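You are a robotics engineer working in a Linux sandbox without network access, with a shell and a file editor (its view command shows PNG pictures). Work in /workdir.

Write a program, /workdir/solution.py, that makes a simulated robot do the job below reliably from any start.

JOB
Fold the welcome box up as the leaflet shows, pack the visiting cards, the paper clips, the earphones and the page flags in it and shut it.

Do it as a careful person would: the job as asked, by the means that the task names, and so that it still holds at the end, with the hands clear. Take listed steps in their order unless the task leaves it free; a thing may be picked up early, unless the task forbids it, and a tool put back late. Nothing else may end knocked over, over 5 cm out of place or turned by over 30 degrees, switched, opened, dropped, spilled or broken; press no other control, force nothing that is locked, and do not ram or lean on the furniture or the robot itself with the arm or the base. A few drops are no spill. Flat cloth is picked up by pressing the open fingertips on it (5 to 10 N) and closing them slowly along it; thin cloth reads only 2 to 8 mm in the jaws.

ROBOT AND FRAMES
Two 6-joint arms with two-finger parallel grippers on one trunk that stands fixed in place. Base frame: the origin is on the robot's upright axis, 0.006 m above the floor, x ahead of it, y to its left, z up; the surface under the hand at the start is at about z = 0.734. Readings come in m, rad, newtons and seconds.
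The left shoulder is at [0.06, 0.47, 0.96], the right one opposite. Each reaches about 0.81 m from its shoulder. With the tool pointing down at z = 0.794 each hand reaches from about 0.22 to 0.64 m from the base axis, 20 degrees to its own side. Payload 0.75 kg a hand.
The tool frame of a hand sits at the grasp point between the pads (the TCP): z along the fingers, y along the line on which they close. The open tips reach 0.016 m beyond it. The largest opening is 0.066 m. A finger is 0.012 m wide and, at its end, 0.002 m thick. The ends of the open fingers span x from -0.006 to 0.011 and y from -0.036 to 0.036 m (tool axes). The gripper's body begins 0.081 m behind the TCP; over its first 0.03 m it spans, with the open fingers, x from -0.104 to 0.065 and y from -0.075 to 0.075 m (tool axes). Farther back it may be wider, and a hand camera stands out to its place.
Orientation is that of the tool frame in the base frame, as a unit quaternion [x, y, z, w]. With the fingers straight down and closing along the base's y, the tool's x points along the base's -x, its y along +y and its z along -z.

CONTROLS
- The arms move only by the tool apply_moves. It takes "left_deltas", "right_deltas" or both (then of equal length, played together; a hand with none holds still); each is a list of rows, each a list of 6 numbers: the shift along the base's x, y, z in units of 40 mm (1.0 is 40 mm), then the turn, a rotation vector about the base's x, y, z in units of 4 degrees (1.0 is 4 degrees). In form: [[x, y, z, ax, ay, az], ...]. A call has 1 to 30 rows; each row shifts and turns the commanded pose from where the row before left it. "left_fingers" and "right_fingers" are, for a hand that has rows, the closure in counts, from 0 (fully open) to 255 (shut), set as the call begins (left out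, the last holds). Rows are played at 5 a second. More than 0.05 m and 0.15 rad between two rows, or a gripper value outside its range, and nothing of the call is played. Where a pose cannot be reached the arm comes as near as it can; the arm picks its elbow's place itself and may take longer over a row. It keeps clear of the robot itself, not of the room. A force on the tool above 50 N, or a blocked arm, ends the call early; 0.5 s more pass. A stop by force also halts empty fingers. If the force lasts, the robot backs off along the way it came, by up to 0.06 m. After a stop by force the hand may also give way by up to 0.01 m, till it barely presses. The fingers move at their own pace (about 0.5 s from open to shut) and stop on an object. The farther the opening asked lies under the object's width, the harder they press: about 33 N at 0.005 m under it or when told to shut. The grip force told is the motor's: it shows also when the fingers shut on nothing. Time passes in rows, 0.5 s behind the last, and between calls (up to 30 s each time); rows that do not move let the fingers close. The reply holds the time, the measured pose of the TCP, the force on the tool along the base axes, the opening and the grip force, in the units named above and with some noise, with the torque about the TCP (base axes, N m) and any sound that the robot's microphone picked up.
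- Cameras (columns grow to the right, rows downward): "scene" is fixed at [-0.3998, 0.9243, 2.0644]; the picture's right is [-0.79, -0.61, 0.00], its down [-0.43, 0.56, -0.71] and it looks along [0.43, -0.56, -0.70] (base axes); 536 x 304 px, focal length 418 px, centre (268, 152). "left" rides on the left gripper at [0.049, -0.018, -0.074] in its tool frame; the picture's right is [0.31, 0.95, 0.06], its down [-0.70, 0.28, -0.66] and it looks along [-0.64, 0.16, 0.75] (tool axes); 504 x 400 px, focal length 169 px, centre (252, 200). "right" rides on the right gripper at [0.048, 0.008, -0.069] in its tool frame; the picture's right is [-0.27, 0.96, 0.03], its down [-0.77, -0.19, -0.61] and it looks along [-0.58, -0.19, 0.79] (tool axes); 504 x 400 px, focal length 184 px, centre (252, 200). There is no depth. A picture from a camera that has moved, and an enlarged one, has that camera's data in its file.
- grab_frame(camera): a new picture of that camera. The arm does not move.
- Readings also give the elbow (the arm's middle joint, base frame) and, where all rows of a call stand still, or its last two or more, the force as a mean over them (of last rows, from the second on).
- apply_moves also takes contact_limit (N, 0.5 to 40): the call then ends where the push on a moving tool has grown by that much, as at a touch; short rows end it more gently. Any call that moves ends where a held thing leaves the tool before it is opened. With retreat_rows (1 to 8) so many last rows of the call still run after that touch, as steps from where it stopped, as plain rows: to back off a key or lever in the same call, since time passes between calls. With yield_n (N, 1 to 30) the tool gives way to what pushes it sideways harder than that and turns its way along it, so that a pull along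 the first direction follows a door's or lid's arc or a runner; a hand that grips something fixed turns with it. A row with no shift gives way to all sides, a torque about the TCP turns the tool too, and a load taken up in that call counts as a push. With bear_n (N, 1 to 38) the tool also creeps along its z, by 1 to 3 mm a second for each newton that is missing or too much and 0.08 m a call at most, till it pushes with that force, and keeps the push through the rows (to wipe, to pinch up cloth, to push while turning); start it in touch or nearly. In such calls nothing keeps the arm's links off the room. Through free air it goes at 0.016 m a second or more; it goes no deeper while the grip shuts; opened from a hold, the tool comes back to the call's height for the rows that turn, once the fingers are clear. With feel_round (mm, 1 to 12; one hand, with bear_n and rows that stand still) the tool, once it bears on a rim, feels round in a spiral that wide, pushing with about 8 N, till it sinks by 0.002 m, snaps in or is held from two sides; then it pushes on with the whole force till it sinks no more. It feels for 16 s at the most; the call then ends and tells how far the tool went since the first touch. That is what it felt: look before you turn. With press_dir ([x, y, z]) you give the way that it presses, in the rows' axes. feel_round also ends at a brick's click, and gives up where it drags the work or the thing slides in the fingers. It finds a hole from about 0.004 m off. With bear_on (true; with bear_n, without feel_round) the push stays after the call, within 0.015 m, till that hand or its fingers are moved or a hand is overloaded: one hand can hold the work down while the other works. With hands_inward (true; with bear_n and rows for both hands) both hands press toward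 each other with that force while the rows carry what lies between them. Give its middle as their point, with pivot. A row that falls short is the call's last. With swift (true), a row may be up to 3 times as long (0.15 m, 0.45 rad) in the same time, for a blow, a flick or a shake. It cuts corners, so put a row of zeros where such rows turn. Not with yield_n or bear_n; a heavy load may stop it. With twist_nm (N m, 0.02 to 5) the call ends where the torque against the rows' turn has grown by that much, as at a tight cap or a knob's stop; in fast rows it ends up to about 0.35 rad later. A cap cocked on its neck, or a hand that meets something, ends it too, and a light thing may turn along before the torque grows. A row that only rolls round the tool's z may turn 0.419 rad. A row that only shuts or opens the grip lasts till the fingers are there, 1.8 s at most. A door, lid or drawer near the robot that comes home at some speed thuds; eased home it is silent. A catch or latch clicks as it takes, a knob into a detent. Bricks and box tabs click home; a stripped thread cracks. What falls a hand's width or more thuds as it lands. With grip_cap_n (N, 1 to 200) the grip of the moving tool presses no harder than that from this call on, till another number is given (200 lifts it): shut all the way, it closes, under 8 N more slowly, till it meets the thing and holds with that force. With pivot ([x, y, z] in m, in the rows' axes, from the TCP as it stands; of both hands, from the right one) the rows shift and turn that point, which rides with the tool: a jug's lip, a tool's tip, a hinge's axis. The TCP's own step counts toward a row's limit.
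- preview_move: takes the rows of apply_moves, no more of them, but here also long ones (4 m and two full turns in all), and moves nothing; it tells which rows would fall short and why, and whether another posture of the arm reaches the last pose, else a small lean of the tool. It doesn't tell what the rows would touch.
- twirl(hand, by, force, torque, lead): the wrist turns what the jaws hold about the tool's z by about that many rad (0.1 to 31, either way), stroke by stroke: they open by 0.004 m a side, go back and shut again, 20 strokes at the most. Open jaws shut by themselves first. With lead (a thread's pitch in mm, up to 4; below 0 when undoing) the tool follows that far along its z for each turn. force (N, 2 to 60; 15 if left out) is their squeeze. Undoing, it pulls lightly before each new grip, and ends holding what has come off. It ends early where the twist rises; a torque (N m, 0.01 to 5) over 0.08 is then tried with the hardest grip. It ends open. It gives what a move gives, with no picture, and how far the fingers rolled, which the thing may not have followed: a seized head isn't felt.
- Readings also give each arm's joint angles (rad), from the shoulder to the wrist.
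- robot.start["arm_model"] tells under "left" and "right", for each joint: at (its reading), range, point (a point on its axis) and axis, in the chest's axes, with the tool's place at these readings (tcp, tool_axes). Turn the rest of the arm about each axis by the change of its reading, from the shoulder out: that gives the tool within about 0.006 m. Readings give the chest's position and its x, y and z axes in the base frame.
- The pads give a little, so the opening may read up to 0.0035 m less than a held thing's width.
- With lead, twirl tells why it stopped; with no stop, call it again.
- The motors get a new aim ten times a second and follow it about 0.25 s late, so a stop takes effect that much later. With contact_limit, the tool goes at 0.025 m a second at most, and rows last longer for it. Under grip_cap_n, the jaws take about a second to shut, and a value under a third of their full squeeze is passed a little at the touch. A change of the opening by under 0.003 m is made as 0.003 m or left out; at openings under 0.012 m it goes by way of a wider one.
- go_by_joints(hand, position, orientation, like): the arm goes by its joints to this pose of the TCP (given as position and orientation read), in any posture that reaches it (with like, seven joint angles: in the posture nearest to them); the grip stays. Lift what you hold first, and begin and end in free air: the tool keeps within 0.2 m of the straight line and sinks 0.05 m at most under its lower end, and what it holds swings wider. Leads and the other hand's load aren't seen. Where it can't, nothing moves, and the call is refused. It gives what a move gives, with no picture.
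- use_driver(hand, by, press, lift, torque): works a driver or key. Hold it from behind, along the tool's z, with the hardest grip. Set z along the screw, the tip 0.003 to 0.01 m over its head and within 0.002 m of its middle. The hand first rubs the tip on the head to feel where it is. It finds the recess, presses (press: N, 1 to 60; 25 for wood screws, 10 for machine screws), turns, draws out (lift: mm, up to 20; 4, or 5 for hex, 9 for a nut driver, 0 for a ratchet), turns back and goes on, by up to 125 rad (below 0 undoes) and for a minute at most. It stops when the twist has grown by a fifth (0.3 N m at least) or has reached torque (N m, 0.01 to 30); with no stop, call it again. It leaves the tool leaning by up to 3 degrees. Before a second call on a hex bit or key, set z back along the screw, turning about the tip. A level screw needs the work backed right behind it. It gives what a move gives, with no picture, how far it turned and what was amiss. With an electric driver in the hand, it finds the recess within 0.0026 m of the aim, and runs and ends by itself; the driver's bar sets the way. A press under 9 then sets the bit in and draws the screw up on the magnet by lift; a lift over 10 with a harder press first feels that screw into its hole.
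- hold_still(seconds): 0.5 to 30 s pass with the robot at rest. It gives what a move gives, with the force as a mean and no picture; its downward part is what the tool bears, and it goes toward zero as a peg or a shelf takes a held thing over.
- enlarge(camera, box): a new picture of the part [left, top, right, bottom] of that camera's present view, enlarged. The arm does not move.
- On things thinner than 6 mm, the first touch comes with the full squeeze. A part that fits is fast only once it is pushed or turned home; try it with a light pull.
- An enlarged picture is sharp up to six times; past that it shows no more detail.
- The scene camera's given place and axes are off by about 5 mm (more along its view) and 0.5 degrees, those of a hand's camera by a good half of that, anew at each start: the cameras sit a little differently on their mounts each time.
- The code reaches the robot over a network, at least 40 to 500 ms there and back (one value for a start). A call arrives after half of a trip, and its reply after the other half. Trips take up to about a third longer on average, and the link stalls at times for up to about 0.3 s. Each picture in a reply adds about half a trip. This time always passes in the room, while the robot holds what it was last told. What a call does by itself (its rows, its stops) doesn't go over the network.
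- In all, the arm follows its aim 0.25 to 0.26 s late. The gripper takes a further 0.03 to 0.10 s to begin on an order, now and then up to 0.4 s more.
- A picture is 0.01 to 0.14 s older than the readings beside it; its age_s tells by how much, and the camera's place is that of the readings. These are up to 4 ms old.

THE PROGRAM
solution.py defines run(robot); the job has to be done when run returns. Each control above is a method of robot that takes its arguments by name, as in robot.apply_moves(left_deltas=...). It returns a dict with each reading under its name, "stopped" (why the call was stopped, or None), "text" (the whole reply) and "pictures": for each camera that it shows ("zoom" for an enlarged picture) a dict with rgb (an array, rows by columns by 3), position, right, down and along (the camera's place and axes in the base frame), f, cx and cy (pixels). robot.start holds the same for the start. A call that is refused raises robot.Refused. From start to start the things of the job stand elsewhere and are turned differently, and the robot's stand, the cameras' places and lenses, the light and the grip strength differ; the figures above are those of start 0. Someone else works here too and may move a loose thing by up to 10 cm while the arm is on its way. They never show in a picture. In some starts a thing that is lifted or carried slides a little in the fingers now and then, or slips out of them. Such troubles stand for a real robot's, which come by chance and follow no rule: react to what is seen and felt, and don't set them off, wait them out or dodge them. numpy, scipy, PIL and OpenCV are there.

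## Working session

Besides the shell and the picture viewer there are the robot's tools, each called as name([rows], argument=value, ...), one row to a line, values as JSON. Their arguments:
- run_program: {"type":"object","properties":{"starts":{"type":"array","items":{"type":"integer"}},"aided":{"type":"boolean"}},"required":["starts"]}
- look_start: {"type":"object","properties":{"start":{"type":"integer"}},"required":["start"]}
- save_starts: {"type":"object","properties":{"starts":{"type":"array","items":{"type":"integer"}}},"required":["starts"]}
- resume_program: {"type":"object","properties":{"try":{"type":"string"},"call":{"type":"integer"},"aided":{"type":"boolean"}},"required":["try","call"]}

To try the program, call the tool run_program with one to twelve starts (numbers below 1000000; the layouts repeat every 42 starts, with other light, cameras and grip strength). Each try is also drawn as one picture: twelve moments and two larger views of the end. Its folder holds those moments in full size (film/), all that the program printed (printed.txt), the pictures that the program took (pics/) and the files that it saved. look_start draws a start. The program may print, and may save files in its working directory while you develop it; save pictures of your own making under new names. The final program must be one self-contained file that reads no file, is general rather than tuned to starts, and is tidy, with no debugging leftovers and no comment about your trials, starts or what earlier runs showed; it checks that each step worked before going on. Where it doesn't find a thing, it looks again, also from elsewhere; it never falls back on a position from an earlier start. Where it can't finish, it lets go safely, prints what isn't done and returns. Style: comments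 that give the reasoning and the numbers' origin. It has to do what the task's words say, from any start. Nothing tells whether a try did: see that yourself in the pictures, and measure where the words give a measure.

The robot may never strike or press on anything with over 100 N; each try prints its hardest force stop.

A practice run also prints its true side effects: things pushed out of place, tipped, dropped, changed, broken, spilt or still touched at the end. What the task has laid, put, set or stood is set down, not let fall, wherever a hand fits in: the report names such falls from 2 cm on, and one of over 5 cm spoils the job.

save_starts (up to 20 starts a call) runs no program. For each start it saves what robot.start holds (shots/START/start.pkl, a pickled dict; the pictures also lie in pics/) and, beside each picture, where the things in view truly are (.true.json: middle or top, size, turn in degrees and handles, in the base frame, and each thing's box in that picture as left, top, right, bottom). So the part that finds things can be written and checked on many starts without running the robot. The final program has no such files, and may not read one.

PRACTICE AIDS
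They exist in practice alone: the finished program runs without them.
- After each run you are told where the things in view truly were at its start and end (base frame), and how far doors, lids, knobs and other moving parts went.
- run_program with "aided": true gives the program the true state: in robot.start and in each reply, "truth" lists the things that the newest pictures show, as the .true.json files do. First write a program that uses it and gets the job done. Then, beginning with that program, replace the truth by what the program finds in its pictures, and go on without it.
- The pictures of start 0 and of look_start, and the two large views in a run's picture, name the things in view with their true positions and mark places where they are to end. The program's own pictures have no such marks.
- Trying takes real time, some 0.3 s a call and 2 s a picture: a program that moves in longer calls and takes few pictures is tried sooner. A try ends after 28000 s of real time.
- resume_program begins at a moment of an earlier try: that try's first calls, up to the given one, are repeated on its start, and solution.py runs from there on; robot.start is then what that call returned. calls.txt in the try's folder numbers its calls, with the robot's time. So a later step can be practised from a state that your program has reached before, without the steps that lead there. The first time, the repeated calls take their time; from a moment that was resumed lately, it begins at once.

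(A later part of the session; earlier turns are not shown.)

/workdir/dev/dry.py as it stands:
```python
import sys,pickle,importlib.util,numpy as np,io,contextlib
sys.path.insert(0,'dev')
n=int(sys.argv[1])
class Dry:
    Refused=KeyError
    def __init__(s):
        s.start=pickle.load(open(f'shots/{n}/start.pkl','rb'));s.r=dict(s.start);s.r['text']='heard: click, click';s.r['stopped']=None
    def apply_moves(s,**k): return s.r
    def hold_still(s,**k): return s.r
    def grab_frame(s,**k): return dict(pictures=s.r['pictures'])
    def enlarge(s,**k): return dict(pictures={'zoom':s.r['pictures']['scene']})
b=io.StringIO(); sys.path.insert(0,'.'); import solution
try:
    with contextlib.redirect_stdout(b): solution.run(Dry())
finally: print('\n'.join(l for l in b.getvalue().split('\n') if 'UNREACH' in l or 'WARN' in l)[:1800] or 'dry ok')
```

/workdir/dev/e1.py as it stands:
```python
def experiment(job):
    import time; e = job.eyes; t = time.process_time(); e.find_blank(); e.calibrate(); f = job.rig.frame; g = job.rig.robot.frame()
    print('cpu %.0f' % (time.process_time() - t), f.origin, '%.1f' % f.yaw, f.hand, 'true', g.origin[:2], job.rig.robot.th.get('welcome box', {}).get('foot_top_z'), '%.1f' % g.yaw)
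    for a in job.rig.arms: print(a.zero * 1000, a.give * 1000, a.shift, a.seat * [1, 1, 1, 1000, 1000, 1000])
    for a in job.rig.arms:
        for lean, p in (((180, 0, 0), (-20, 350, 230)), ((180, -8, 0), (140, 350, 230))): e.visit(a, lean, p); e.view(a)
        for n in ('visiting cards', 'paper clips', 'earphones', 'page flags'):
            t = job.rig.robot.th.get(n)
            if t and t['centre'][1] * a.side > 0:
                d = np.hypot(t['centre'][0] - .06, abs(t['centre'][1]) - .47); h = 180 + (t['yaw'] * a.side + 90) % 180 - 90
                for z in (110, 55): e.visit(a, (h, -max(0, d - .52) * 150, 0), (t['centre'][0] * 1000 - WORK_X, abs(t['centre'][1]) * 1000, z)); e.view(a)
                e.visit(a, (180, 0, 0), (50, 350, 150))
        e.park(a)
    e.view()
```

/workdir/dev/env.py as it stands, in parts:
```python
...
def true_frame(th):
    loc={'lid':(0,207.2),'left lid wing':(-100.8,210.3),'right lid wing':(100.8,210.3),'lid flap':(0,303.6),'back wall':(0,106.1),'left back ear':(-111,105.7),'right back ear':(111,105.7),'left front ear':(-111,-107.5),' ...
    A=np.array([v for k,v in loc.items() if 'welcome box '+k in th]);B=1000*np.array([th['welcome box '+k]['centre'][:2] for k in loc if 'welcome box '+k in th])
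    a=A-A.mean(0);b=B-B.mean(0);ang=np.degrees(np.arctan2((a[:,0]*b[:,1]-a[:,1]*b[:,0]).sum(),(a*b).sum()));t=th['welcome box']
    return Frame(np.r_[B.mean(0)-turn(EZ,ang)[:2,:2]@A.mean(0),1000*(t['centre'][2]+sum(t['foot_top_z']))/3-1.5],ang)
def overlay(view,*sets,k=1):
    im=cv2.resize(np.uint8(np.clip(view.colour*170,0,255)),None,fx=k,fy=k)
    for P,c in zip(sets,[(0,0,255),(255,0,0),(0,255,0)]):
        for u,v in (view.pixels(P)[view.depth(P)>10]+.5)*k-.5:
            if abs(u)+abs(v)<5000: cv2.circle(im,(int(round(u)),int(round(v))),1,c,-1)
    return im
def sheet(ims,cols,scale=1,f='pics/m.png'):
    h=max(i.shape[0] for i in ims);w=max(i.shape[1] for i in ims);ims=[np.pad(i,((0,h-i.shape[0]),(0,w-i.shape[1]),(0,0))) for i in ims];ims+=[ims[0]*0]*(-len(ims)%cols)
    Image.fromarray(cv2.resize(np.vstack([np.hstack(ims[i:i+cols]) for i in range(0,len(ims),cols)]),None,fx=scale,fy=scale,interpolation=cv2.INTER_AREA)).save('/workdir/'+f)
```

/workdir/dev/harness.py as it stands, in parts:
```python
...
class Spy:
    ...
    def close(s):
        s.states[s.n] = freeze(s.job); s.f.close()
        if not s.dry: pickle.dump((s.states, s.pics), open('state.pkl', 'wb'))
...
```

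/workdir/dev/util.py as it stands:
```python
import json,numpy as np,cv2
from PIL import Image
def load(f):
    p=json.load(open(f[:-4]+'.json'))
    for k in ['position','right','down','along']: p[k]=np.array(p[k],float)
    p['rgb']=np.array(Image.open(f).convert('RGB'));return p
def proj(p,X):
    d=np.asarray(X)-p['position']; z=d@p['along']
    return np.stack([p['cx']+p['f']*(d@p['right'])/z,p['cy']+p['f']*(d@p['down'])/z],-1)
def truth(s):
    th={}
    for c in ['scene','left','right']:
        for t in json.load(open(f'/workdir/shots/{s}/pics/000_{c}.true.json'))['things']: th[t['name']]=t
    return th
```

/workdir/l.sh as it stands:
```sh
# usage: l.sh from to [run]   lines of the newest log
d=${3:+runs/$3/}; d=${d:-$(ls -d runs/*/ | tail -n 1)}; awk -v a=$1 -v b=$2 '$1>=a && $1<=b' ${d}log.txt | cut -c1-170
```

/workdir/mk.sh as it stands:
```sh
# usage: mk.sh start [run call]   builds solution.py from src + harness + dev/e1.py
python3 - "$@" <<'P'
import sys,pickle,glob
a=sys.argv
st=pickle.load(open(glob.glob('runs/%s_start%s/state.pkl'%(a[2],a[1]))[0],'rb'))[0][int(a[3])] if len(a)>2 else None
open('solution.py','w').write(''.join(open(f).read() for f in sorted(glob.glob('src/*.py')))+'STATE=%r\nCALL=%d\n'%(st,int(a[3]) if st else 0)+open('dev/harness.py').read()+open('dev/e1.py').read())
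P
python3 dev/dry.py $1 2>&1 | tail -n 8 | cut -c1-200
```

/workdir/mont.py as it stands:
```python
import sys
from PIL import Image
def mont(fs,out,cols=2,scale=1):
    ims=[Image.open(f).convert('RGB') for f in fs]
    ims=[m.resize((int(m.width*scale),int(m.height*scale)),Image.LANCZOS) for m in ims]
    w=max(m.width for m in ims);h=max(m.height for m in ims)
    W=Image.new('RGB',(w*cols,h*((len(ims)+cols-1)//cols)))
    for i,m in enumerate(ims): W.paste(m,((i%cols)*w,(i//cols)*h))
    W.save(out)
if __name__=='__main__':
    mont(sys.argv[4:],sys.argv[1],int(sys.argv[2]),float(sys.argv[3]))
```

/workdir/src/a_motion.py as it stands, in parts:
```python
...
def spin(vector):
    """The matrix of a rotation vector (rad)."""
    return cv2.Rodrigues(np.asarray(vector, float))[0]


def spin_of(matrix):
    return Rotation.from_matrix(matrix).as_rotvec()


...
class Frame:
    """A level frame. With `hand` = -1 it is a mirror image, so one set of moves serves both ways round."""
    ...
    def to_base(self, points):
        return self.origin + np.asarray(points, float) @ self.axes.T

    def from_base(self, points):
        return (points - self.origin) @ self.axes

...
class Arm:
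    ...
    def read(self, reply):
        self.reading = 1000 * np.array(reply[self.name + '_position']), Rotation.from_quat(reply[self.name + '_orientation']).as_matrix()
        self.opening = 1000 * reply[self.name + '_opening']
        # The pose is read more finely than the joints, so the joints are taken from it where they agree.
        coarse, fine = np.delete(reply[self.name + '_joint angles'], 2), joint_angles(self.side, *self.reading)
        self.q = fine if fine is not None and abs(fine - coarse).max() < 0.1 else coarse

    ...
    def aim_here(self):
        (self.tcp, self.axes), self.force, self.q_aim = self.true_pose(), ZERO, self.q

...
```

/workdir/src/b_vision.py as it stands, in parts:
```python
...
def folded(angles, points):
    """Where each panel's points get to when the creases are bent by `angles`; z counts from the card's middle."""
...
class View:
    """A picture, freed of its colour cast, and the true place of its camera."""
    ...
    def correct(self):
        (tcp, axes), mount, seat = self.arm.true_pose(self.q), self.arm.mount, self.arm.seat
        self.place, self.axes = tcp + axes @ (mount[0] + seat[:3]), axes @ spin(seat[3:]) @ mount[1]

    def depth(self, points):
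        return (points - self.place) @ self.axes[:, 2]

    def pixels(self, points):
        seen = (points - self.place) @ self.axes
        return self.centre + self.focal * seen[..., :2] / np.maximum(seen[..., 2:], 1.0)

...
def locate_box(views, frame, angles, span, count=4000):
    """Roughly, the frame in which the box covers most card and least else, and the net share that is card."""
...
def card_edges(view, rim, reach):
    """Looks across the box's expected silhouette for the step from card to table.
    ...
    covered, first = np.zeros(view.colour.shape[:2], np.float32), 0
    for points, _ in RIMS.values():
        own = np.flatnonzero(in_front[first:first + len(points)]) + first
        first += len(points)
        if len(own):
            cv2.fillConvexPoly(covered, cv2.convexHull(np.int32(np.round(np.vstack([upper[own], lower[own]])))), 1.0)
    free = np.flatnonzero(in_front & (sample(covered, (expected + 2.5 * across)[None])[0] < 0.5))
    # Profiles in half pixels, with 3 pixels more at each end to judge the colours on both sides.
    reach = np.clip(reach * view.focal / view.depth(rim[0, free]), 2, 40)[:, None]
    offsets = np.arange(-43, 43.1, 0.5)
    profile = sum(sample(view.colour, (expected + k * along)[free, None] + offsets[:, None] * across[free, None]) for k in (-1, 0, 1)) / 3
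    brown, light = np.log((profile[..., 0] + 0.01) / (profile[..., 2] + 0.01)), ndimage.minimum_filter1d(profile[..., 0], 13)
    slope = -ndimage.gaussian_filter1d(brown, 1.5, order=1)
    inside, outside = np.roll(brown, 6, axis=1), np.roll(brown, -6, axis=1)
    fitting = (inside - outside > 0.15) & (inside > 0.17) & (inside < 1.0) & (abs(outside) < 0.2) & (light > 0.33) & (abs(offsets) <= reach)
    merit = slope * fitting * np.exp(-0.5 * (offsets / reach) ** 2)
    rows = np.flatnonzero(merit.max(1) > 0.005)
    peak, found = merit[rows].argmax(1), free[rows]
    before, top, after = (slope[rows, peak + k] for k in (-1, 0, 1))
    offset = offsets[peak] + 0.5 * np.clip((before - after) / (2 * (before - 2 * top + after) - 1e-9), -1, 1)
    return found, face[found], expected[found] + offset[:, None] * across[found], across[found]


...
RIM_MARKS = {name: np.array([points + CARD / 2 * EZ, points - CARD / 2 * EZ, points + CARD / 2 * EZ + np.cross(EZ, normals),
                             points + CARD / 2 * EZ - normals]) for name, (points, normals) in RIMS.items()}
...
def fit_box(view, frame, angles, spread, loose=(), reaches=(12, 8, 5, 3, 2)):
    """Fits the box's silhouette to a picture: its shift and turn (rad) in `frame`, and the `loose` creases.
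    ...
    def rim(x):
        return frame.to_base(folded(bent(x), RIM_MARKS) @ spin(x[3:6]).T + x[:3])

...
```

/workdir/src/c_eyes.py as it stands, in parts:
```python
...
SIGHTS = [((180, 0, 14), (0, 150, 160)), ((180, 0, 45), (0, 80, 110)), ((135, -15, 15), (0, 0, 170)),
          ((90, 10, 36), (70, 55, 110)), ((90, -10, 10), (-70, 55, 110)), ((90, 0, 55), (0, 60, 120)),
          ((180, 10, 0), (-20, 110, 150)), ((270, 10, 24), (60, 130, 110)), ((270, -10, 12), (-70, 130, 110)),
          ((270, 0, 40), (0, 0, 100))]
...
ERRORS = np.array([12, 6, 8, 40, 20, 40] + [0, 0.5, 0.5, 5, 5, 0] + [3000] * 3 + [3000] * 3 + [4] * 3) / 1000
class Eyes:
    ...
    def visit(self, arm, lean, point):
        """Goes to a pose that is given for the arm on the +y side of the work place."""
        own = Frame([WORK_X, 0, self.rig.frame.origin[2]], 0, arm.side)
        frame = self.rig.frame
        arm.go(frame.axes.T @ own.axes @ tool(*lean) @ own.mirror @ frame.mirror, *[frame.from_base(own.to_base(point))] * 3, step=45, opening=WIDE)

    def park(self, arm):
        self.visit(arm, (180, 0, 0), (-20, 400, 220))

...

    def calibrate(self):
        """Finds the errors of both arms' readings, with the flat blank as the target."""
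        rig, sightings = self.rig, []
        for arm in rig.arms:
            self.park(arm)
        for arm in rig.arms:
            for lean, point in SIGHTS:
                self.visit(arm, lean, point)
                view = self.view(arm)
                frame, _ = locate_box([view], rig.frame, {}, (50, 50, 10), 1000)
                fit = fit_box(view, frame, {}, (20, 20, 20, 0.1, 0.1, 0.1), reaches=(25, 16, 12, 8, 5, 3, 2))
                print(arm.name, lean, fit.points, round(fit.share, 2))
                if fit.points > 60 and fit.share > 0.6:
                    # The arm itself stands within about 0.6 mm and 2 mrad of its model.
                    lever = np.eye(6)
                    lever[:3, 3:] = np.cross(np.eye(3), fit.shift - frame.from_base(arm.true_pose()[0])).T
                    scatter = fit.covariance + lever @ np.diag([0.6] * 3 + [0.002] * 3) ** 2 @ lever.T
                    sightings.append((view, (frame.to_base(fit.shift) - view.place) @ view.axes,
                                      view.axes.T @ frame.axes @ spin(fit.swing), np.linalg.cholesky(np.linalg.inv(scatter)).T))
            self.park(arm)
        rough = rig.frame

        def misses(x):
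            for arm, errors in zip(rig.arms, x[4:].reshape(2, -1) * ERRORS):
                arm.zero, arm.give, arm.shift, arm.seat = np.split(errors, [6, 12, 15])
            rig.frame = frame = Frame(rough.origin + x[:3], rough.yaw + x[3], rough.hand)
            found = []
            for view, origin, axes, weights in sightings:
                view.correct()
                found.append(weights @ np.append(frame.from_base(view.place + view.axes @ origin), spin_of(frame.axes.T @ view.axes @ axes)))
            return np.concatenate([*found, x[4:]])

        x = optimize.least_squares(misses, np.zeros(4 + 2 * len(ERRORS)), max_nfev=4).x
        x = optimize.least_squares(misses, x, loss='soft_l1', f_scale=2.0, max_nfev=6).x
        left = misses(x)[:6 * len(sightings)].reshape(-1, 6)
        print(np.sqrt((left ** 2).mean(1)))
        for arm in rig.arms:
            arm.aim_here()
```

```bash
cd /workdir && cat >> dev/env.py <<'E'
import io
class _U(pickle.Unpickler):
    def persistent_load(u,n): return None if n=='spy' else globals()[n]
def thaw(b): return _U(io.BytesIO(b)).load()
def records(run,who=''):
    d=glob.glob('/workdir/runs/%s'%run)[0];out=[]
    for r in pickle.load(open(d+'/state.pkl','rb'))[1]:
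        if who not in r['caller']: continue
        (cam,p),=r['reply']['pictures'].items();f=glob.glob('%s/pics/%03d_%s.png'%(d,r['n'],cam))
        if not f: continue
        p['rgb']=np.array(Image.open(f[0]).convert('RGB'));r['cam']=cam;r['pic']=p;r['job']=j=thaw(r['job'])
        arm={a.name:a for a in j.rig.arms}.get(cam);r['view']=View(p,j.eyes.white.get(cam,j.eyes.white['scene']),arm);out.append(r)
    return out
E
cat > dev/t2.py <<'E'
exec(open('dev/env.py').read())
R=records('049_start16','calibrate');ims=[]
for i in (11,13,14,17,18,19):
    r=R[i];v=r['view'];f,_=locate_box([v],r['job'].rig.frame,{},(50,50,10),1000);q=fit_box(v,f,{},(20,20,20,.1,.1,.1),reaches=(25,16,12,8,5,3,2))
    P=f.to_base(folded({},RIM_MARKS)@spin(q.swing).T+q.shift);found,face,seen,ac=card_edges(v,P,4);m=((v.pixels(P[face,found])-seen)*ac).sum(1)*v.depth(P[0,found])/v.focal
    im=overlay(v)
    for (u,w),e in zip(seen,m): cv2.circle(im,(int(round(u)),int(round(w))),2,(255,0,0) if e>1 else (0,0,255) if e<-1 else (0,255,0),-1)
    ims.append(im)
sheet(ims,3)
E
python3 dev/t2.py; ls runs/049_start16/pics | wc -l
```

```text
78Traceback (most recent call last):
  File "/workdir/dev/t2.py", line 4, in <module>
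    r=R[i];v=r['view'];f,_=locate_box([v],r['job'].rig.frame,{},(50,50,10),1000);q=fit_box(v,f,{},(20,20,20,.1,.1,.1),reaches=(25,16,12,8,5,3,2))
      ~^^^
IndexError: list index out of range
```

View /workdir/pics/m.png

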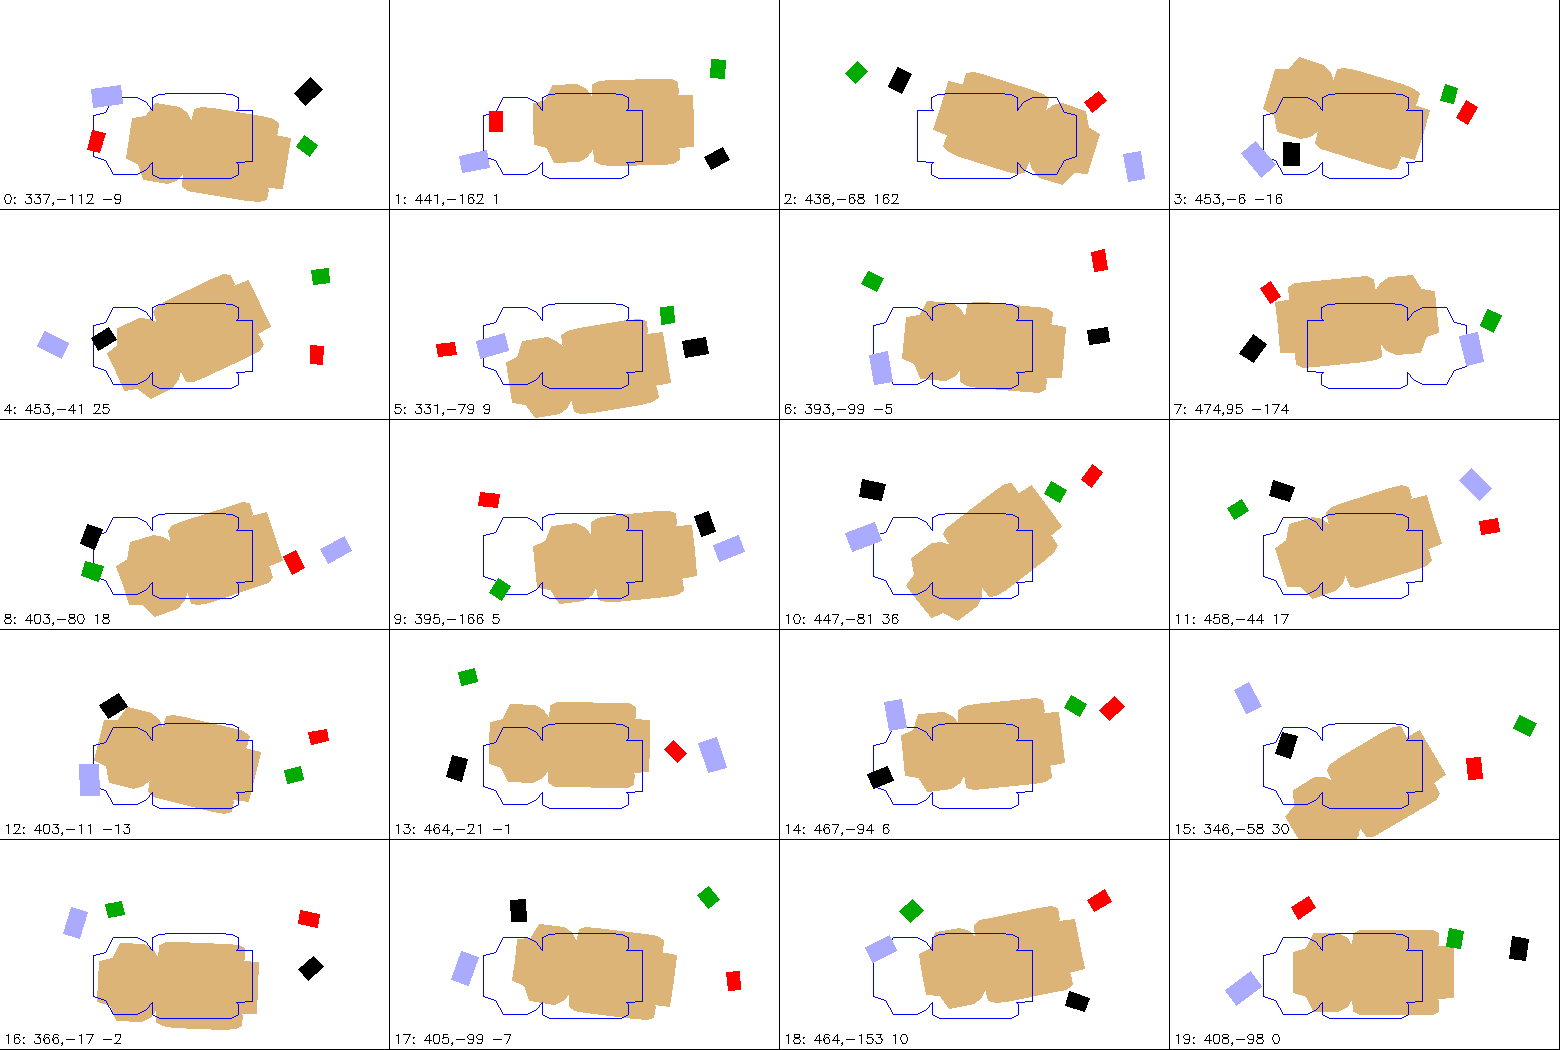

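```bash
cd /workdir && ls runs/049_start16/pics | head -12 | tr '\n' ' '; sh l.sh 1 12
```

```text
000_left.json 000_left.png 000_right.json 000_right.png 000_scene.json 000_scene.png 001_scene.json 001_scene.png 002_left.json 002_left.png 003_right.json 003_right.png 1 find_blank.view grab_frame scene
2 find_blank.view grab_frame left
3 find_blank.view grab_frame right
4 park.visit L -18,404,218.0 e-1,-1,-2 F-7,2,-2 w66.0  box0,-12,0 
5 park.visit R 35,-394,220.8 e-1,-1,1 F1,-1,-2 w66.0  
6 calibrate.visit L 17,155,158.2 e-2,-1,-2 F6,-4,0 w66.0  box0,-12,2 
7 calibrate.view grab_frame left
8 calibrate.visit L 24,87,109.2 e0,0,-1 F-2,1,-3 w66.0  
9 calibrate.view grab_frame left
10 calibrate.visit L 28,7,168.2 e-1,0,-2 F6,-8,1 w66.0  
11 calibrate.view grab_frame left
12 calibrate.visit L 96,68,109.1 e1,2,-1 F7,-4,-1 w66.0  
```

```bash
cd /workdir && python3 - <<'P'
import pickle
d=pickle.load(open('runs/049_start16/state.pkl','rb'))[1]
print(len(d),[ (r['n'],r['caller']) for r in d][:6])
P
ls runs/049_start16/pics | grep png | tr '\n' ' '
```

```text
36 [(1, 'find_blank.view'), (2, 'find_blank.view'), (3, 'find_blank.view'), (7, 'calibrate.view'), (9, 'calibrate.view'), (11, 'calibrate.view')]
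000_left.png 000_right.png 000_scene.png 001_scene.png 002_left.png 003_right.png 008_left.png 010_left.png 013_left.png 015_left.png 018_left.png 020_left.png 023_left.png 025_left.png 028_left.png 030_left.png 034_right.png 036_right.png 039_right.png 041_right.png 044_right.png 046_right.png 049_right.png 051_right.png 054_right.png 056_right.png 060_left.png 063_left.png 065_left.png 067_left.png 071_left.png 074_left.png 079_right.png 081_right.png 084_right.png 086_right.png 090_right.png 092_right.png 095_scene.png 
```

```bash
cd /workdir && head -16 runs/049_start16/calls.txt | tr '\n' ';'; tail -2 runs/049_start16/calls.txt; sed -i "s|(cam,p),=r\['reply'\]\['pictures'\].items();f=.*|(cam,p),=r['reply']['pictures'].items();f=[F[i]]|; s|for r in pickle.load(open(d+'/state.pkl','rb'))\[1\]:|F=sorted(glob.glob(d+'/pics/*.png'),key=lambda f:int(f.split('/')[-1].split('_')[0]));A=pickle.load(open(d+'/state.pkl','rb'))[1];F=F[-len(A):]\n    for i,r in enumerate(A):|" dev/env.py && python3 dev/t2.py && echo done
```

```text
1 0.1 s grab_frame;2 0.3 s grab_frame;3 0.4 s grab_frame;4 4.2 s apply_moves;5 6.5 s apply_moves;6 8.6 s apply_moves;7 8.7 s grab_frame;8 11.2 s apply_moves;9 11.3 s grab_frame;10 14.8 s apply_moves;11 14.9 s grab_frame;12 17.8 s apply_moves;13 17.9 s grab_frame;14 20.4 s apply_moves;15 20.4 s grab_frame;16 23.5 s apply_moves;77 124.1 s apply_moves
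78 124.1 s grab_frame
done
```

View /workdir/pics/m.png

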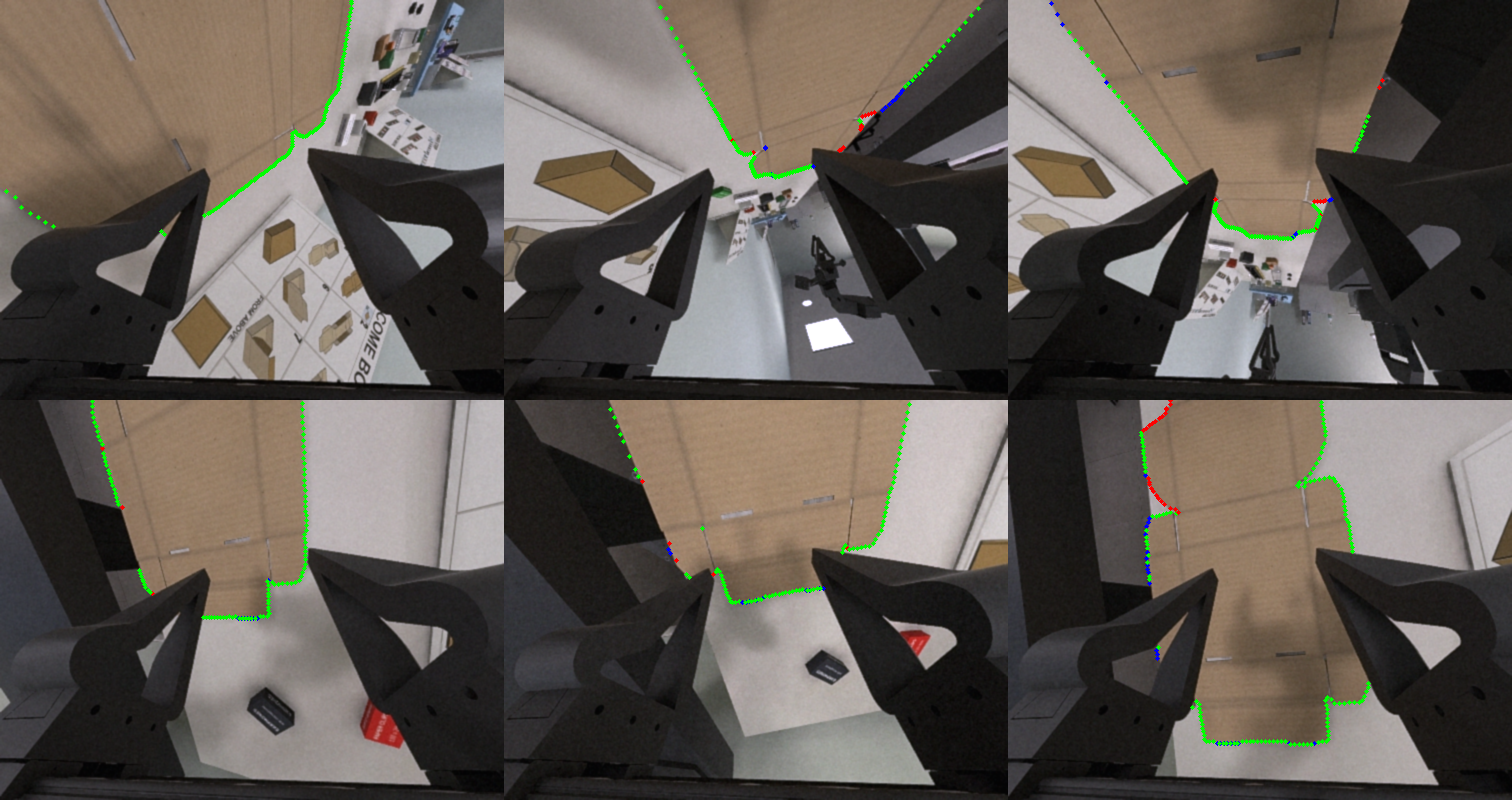

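```bash
cd /workdir && python3 - <<'P'
t=open('src/b_vision.py').read()
t=t.replace("""    reach = np.clip(reach * view.focal / view.depth(rim[0, free]), 2, 40)[:, None]
""","""    # A dark background is an arm more often than the floor, so it is trusted only once the fit is close.
    darkest, reach = 0.33 * (reach > 4), np.clip(reach * view.focal / view.depth(rim[0, free]), 2, 40)[:, None]
""").replace("""    slope = -ndimage.gaussian_filter1d(brown, 1.5, order=1)
""","""    slope = ndimage.gaussian_filter1d(profile[..., 2] - profile[..., 0], 1.5, order=1)
""").replace("""    fitting = (inside - outside > 0.15) & (inside > 0.17) & (inside < 1.0) & (abs(outside) < 0.2) & (light > 0.33) & (abs(offsets) <= reach)
""","""    fitting = (inside - outside > 0.15) & (inside > 0.17) & (inside < 1.0) & (outside < 0.2) & (light > darkest) & (abs(offsets) <= reach)
""").replace("merit.max(1) > 0.005","merit.max(1) > 0.004")
open('src/b_vision.py','w').write(t)
t=open('src/c_eyes.py').read()
a=t.index("    def calibrate(self):")
t=t[:a]+'''    def calibrate(self):
        """Finds the errors of both arms' readings, with the flat blank as the target."""
        views = []
        for arm in self.rig.arms:
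            self.park(arm)
        for arm in self.rig.arms:
            for lean, point in SIGHTS:
                self.visit(arm, lean, point)
                views.append(self.view(arm))
            self.park(arm)
        print(self.fit_errors(views))

    def fit_errors(self, views):
        rig, rough, sightings = self.rig, self.rig.frame, []
        for view in views:
            frame, _ = locate_box([view], rough, {}, (50, 50, 10), 1000)
            fit = fit_box(view, frame, {}, (20, 20, 20, 0.1, 0.1, 0.1), reaches=(25, 16, 12, 8, 5, 3, 2))
            if fit.points > 60 and fit.share > 0.6:
                # The arm itself stands within about 0.6 mm and 2 mrad of its model.
                lever = np.eye(6)
                lever[:3, 3:] = np.cross(np.eye(3), fit.shift - frame.from_base(view.place)).T
                scatter = fit.covariance + lever @ np.diag([0.6] * 3 + [0.002] * 3) ** 2 @ lever.T
                sightings.append((view, (frame.to_base(fit.shift) - view.place) @ view.axes,
                                  view.axes.T @ frame.axes @ spin(fit.swing), np.linalg.cholesky(np.linalg.inv(scatter)).T))

        def misses(x):
            for arm, errors in zip(rig.arms, x[4:].reshape(2, -1) * ERRORS):
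                arm.zero, arm.give, arm.shift, arm.seat = np.split(errors, [6, 12, 15])
                arm.aim_here()
            rig.frame = frame = Frame(rough.origin + x[:3], rough.yaw + x[3], rough.hand)
            found = []
            for view, origin, axes, weights in sightings:
                view.correct()
                found.append(weights @ np.append(frame.from_base(view.place + view.axes @ origin), spin_of(frame.axes.T @ view.axes @ axes)))
            return np.concatenate([*found, x[4:]])

        x = optimize.least_squares(misses, np.ones(4 + 2 * len(ERRORS)), max_nfev=5).x
        self.best = best = optimize.least_squares(misses, x, loss='soft_l1', f_scale=2.0, max_nfev=4)
        return np.sqrt((misses(best.x)[:6 * len(sightings)].reshape(-1, 6) ** 2).mean(1))
'''
open('src/c_eyes.py','w').write(t)
P
cat > dev/t2.py <<'E'
exec(open('dev/env.py').read())
def calibrated(run,say=False):
    R=records(run);C=[r for r in R if 'calibrate' in r['caller']];job=C[0]['job'];A={a.name:a for a in job.rig.arms}
    mk=lambda r:View(r['pic'],job.eyes.white[r['cam']],A.get(r['cam']))
    t=time.time();res=job.eyes.fit_errors([mk(r) for r in C])
    for r in R: r['view']=mk(r)
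    if say:
        T=true_frame(truth(int(run.split('start')[1])));f=job.rig.frame
        print(run,res,'%.0fs'%(time.time()-t),f.origin-T.origin,'%.1f'%((f.yaw-T.yaw+90)%180-90))
        J=job.eyes.best.jac;sd=np.sqrt(np.diag(np.linalg.inv(J.T@J)))[4:].reshape(2,-1)*ERRORS
        for a,s in zip(job.rig.arms,sd): print(a.zero*1000,a.give[3:5]*1000,a.shift,a.seat*[1,1,1,1000,1000,1000],'sd',s[15:18])
    return job,R
if __name__=='__main__' and 't2' in sys.argv[0]:
    for run in sys.argv[1:]: calibrated(run,True)
E
python3 dev/t2.py 049_start16
```

```text
049_start16 [0.6 0.2 0.8 0.5 1.4 0.7 0.7 0.4 1.3 0.7 0.4 1.2 0.3 1.  1.3 0.4 0.9 0.6 1.1 0.5] 9s [3.  1.6 1.4] 0.0
[-8.6  1.4 -5.7 23.8 -8.1 22.1] [-1.1 -2.1] [-0.3  2.   0. ] [ 0.4 -5.9 -5.5 -2.3 -1.5  0.2] sd [0.3 0.3 0.8]
[-14.2  -0.8  -3.   48.9 -13.2 -45.3] [-2.9 -2.4] [ 0.3 -2.  -0. ] [ 5.4 -0.  -2.   0.3 -5.8 -0.3] sd [0.3 0.3 0.9]
```

```bash
cd /workdir && python3 mont.py pics/m.png 4 0.8 $(ls runs/049_start16/pics/*.png | tail -n 13 | head -12) && echo ok
```

```text
ok
```

View /workdir/pics/m.png

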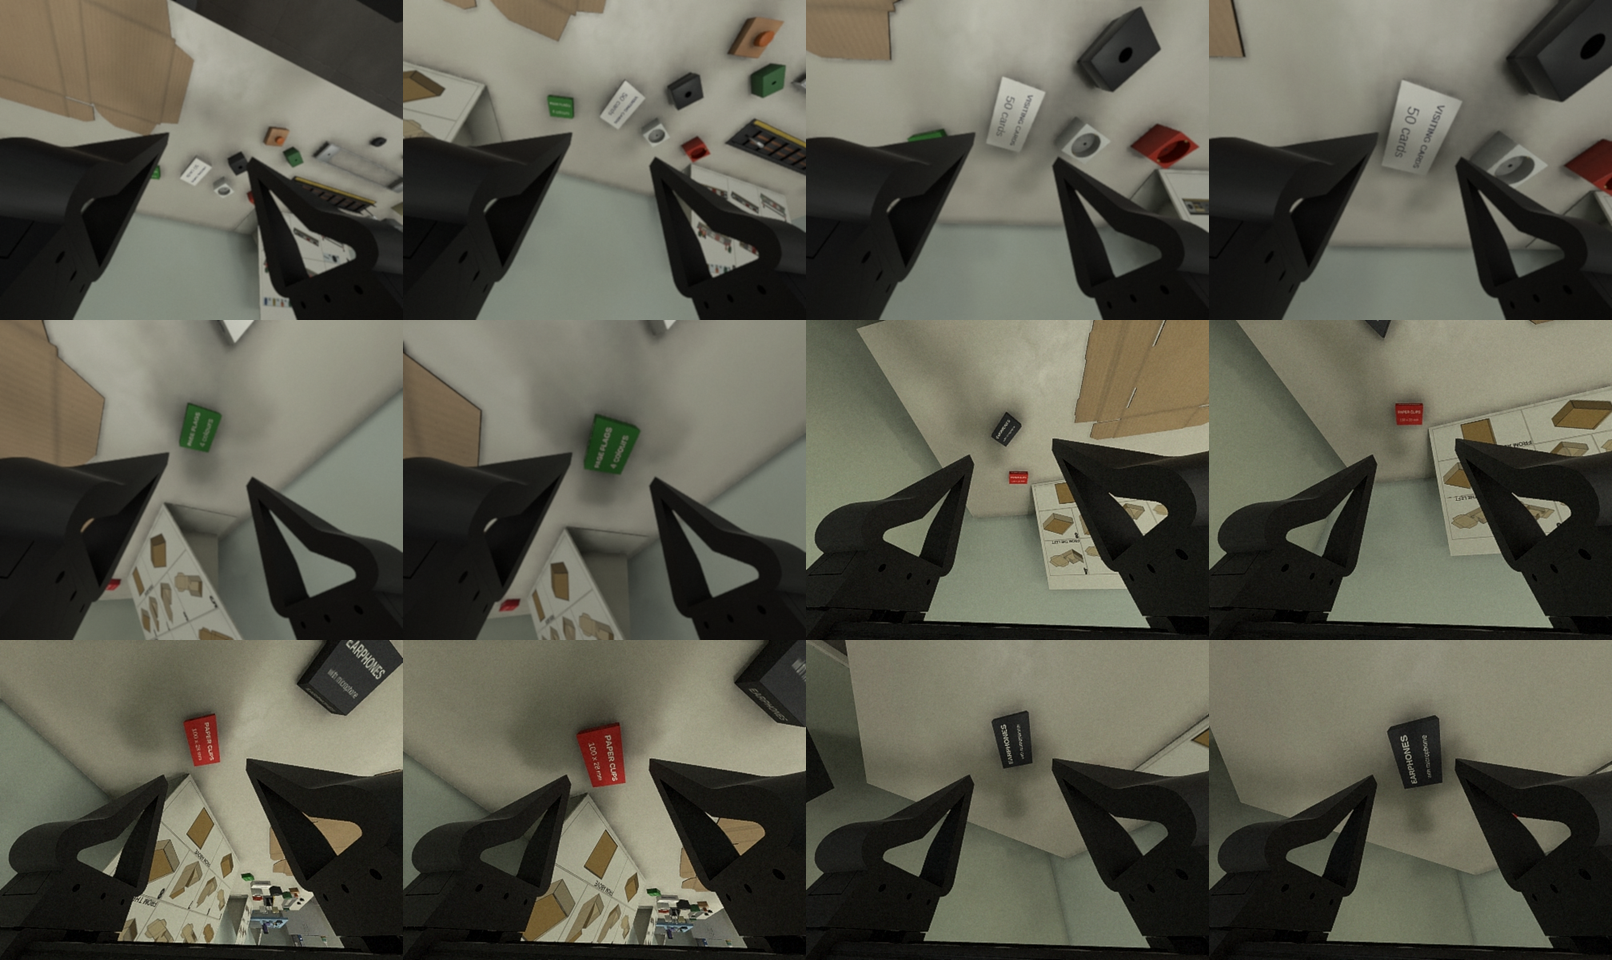

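```bash
cd /workdir && sed -i 's/self.best = best/best/' src/c_eyes.py && sed -i "/J=job.eyes.best/d; s/for a,s in zip(job.rig.arms,sd): print(\(.*\),'sd',s\[15:18\])/for a in job.rig.arms: print(\1)/" dev/t2.py && sh mk.sh 2
```

```text
dry ok
```

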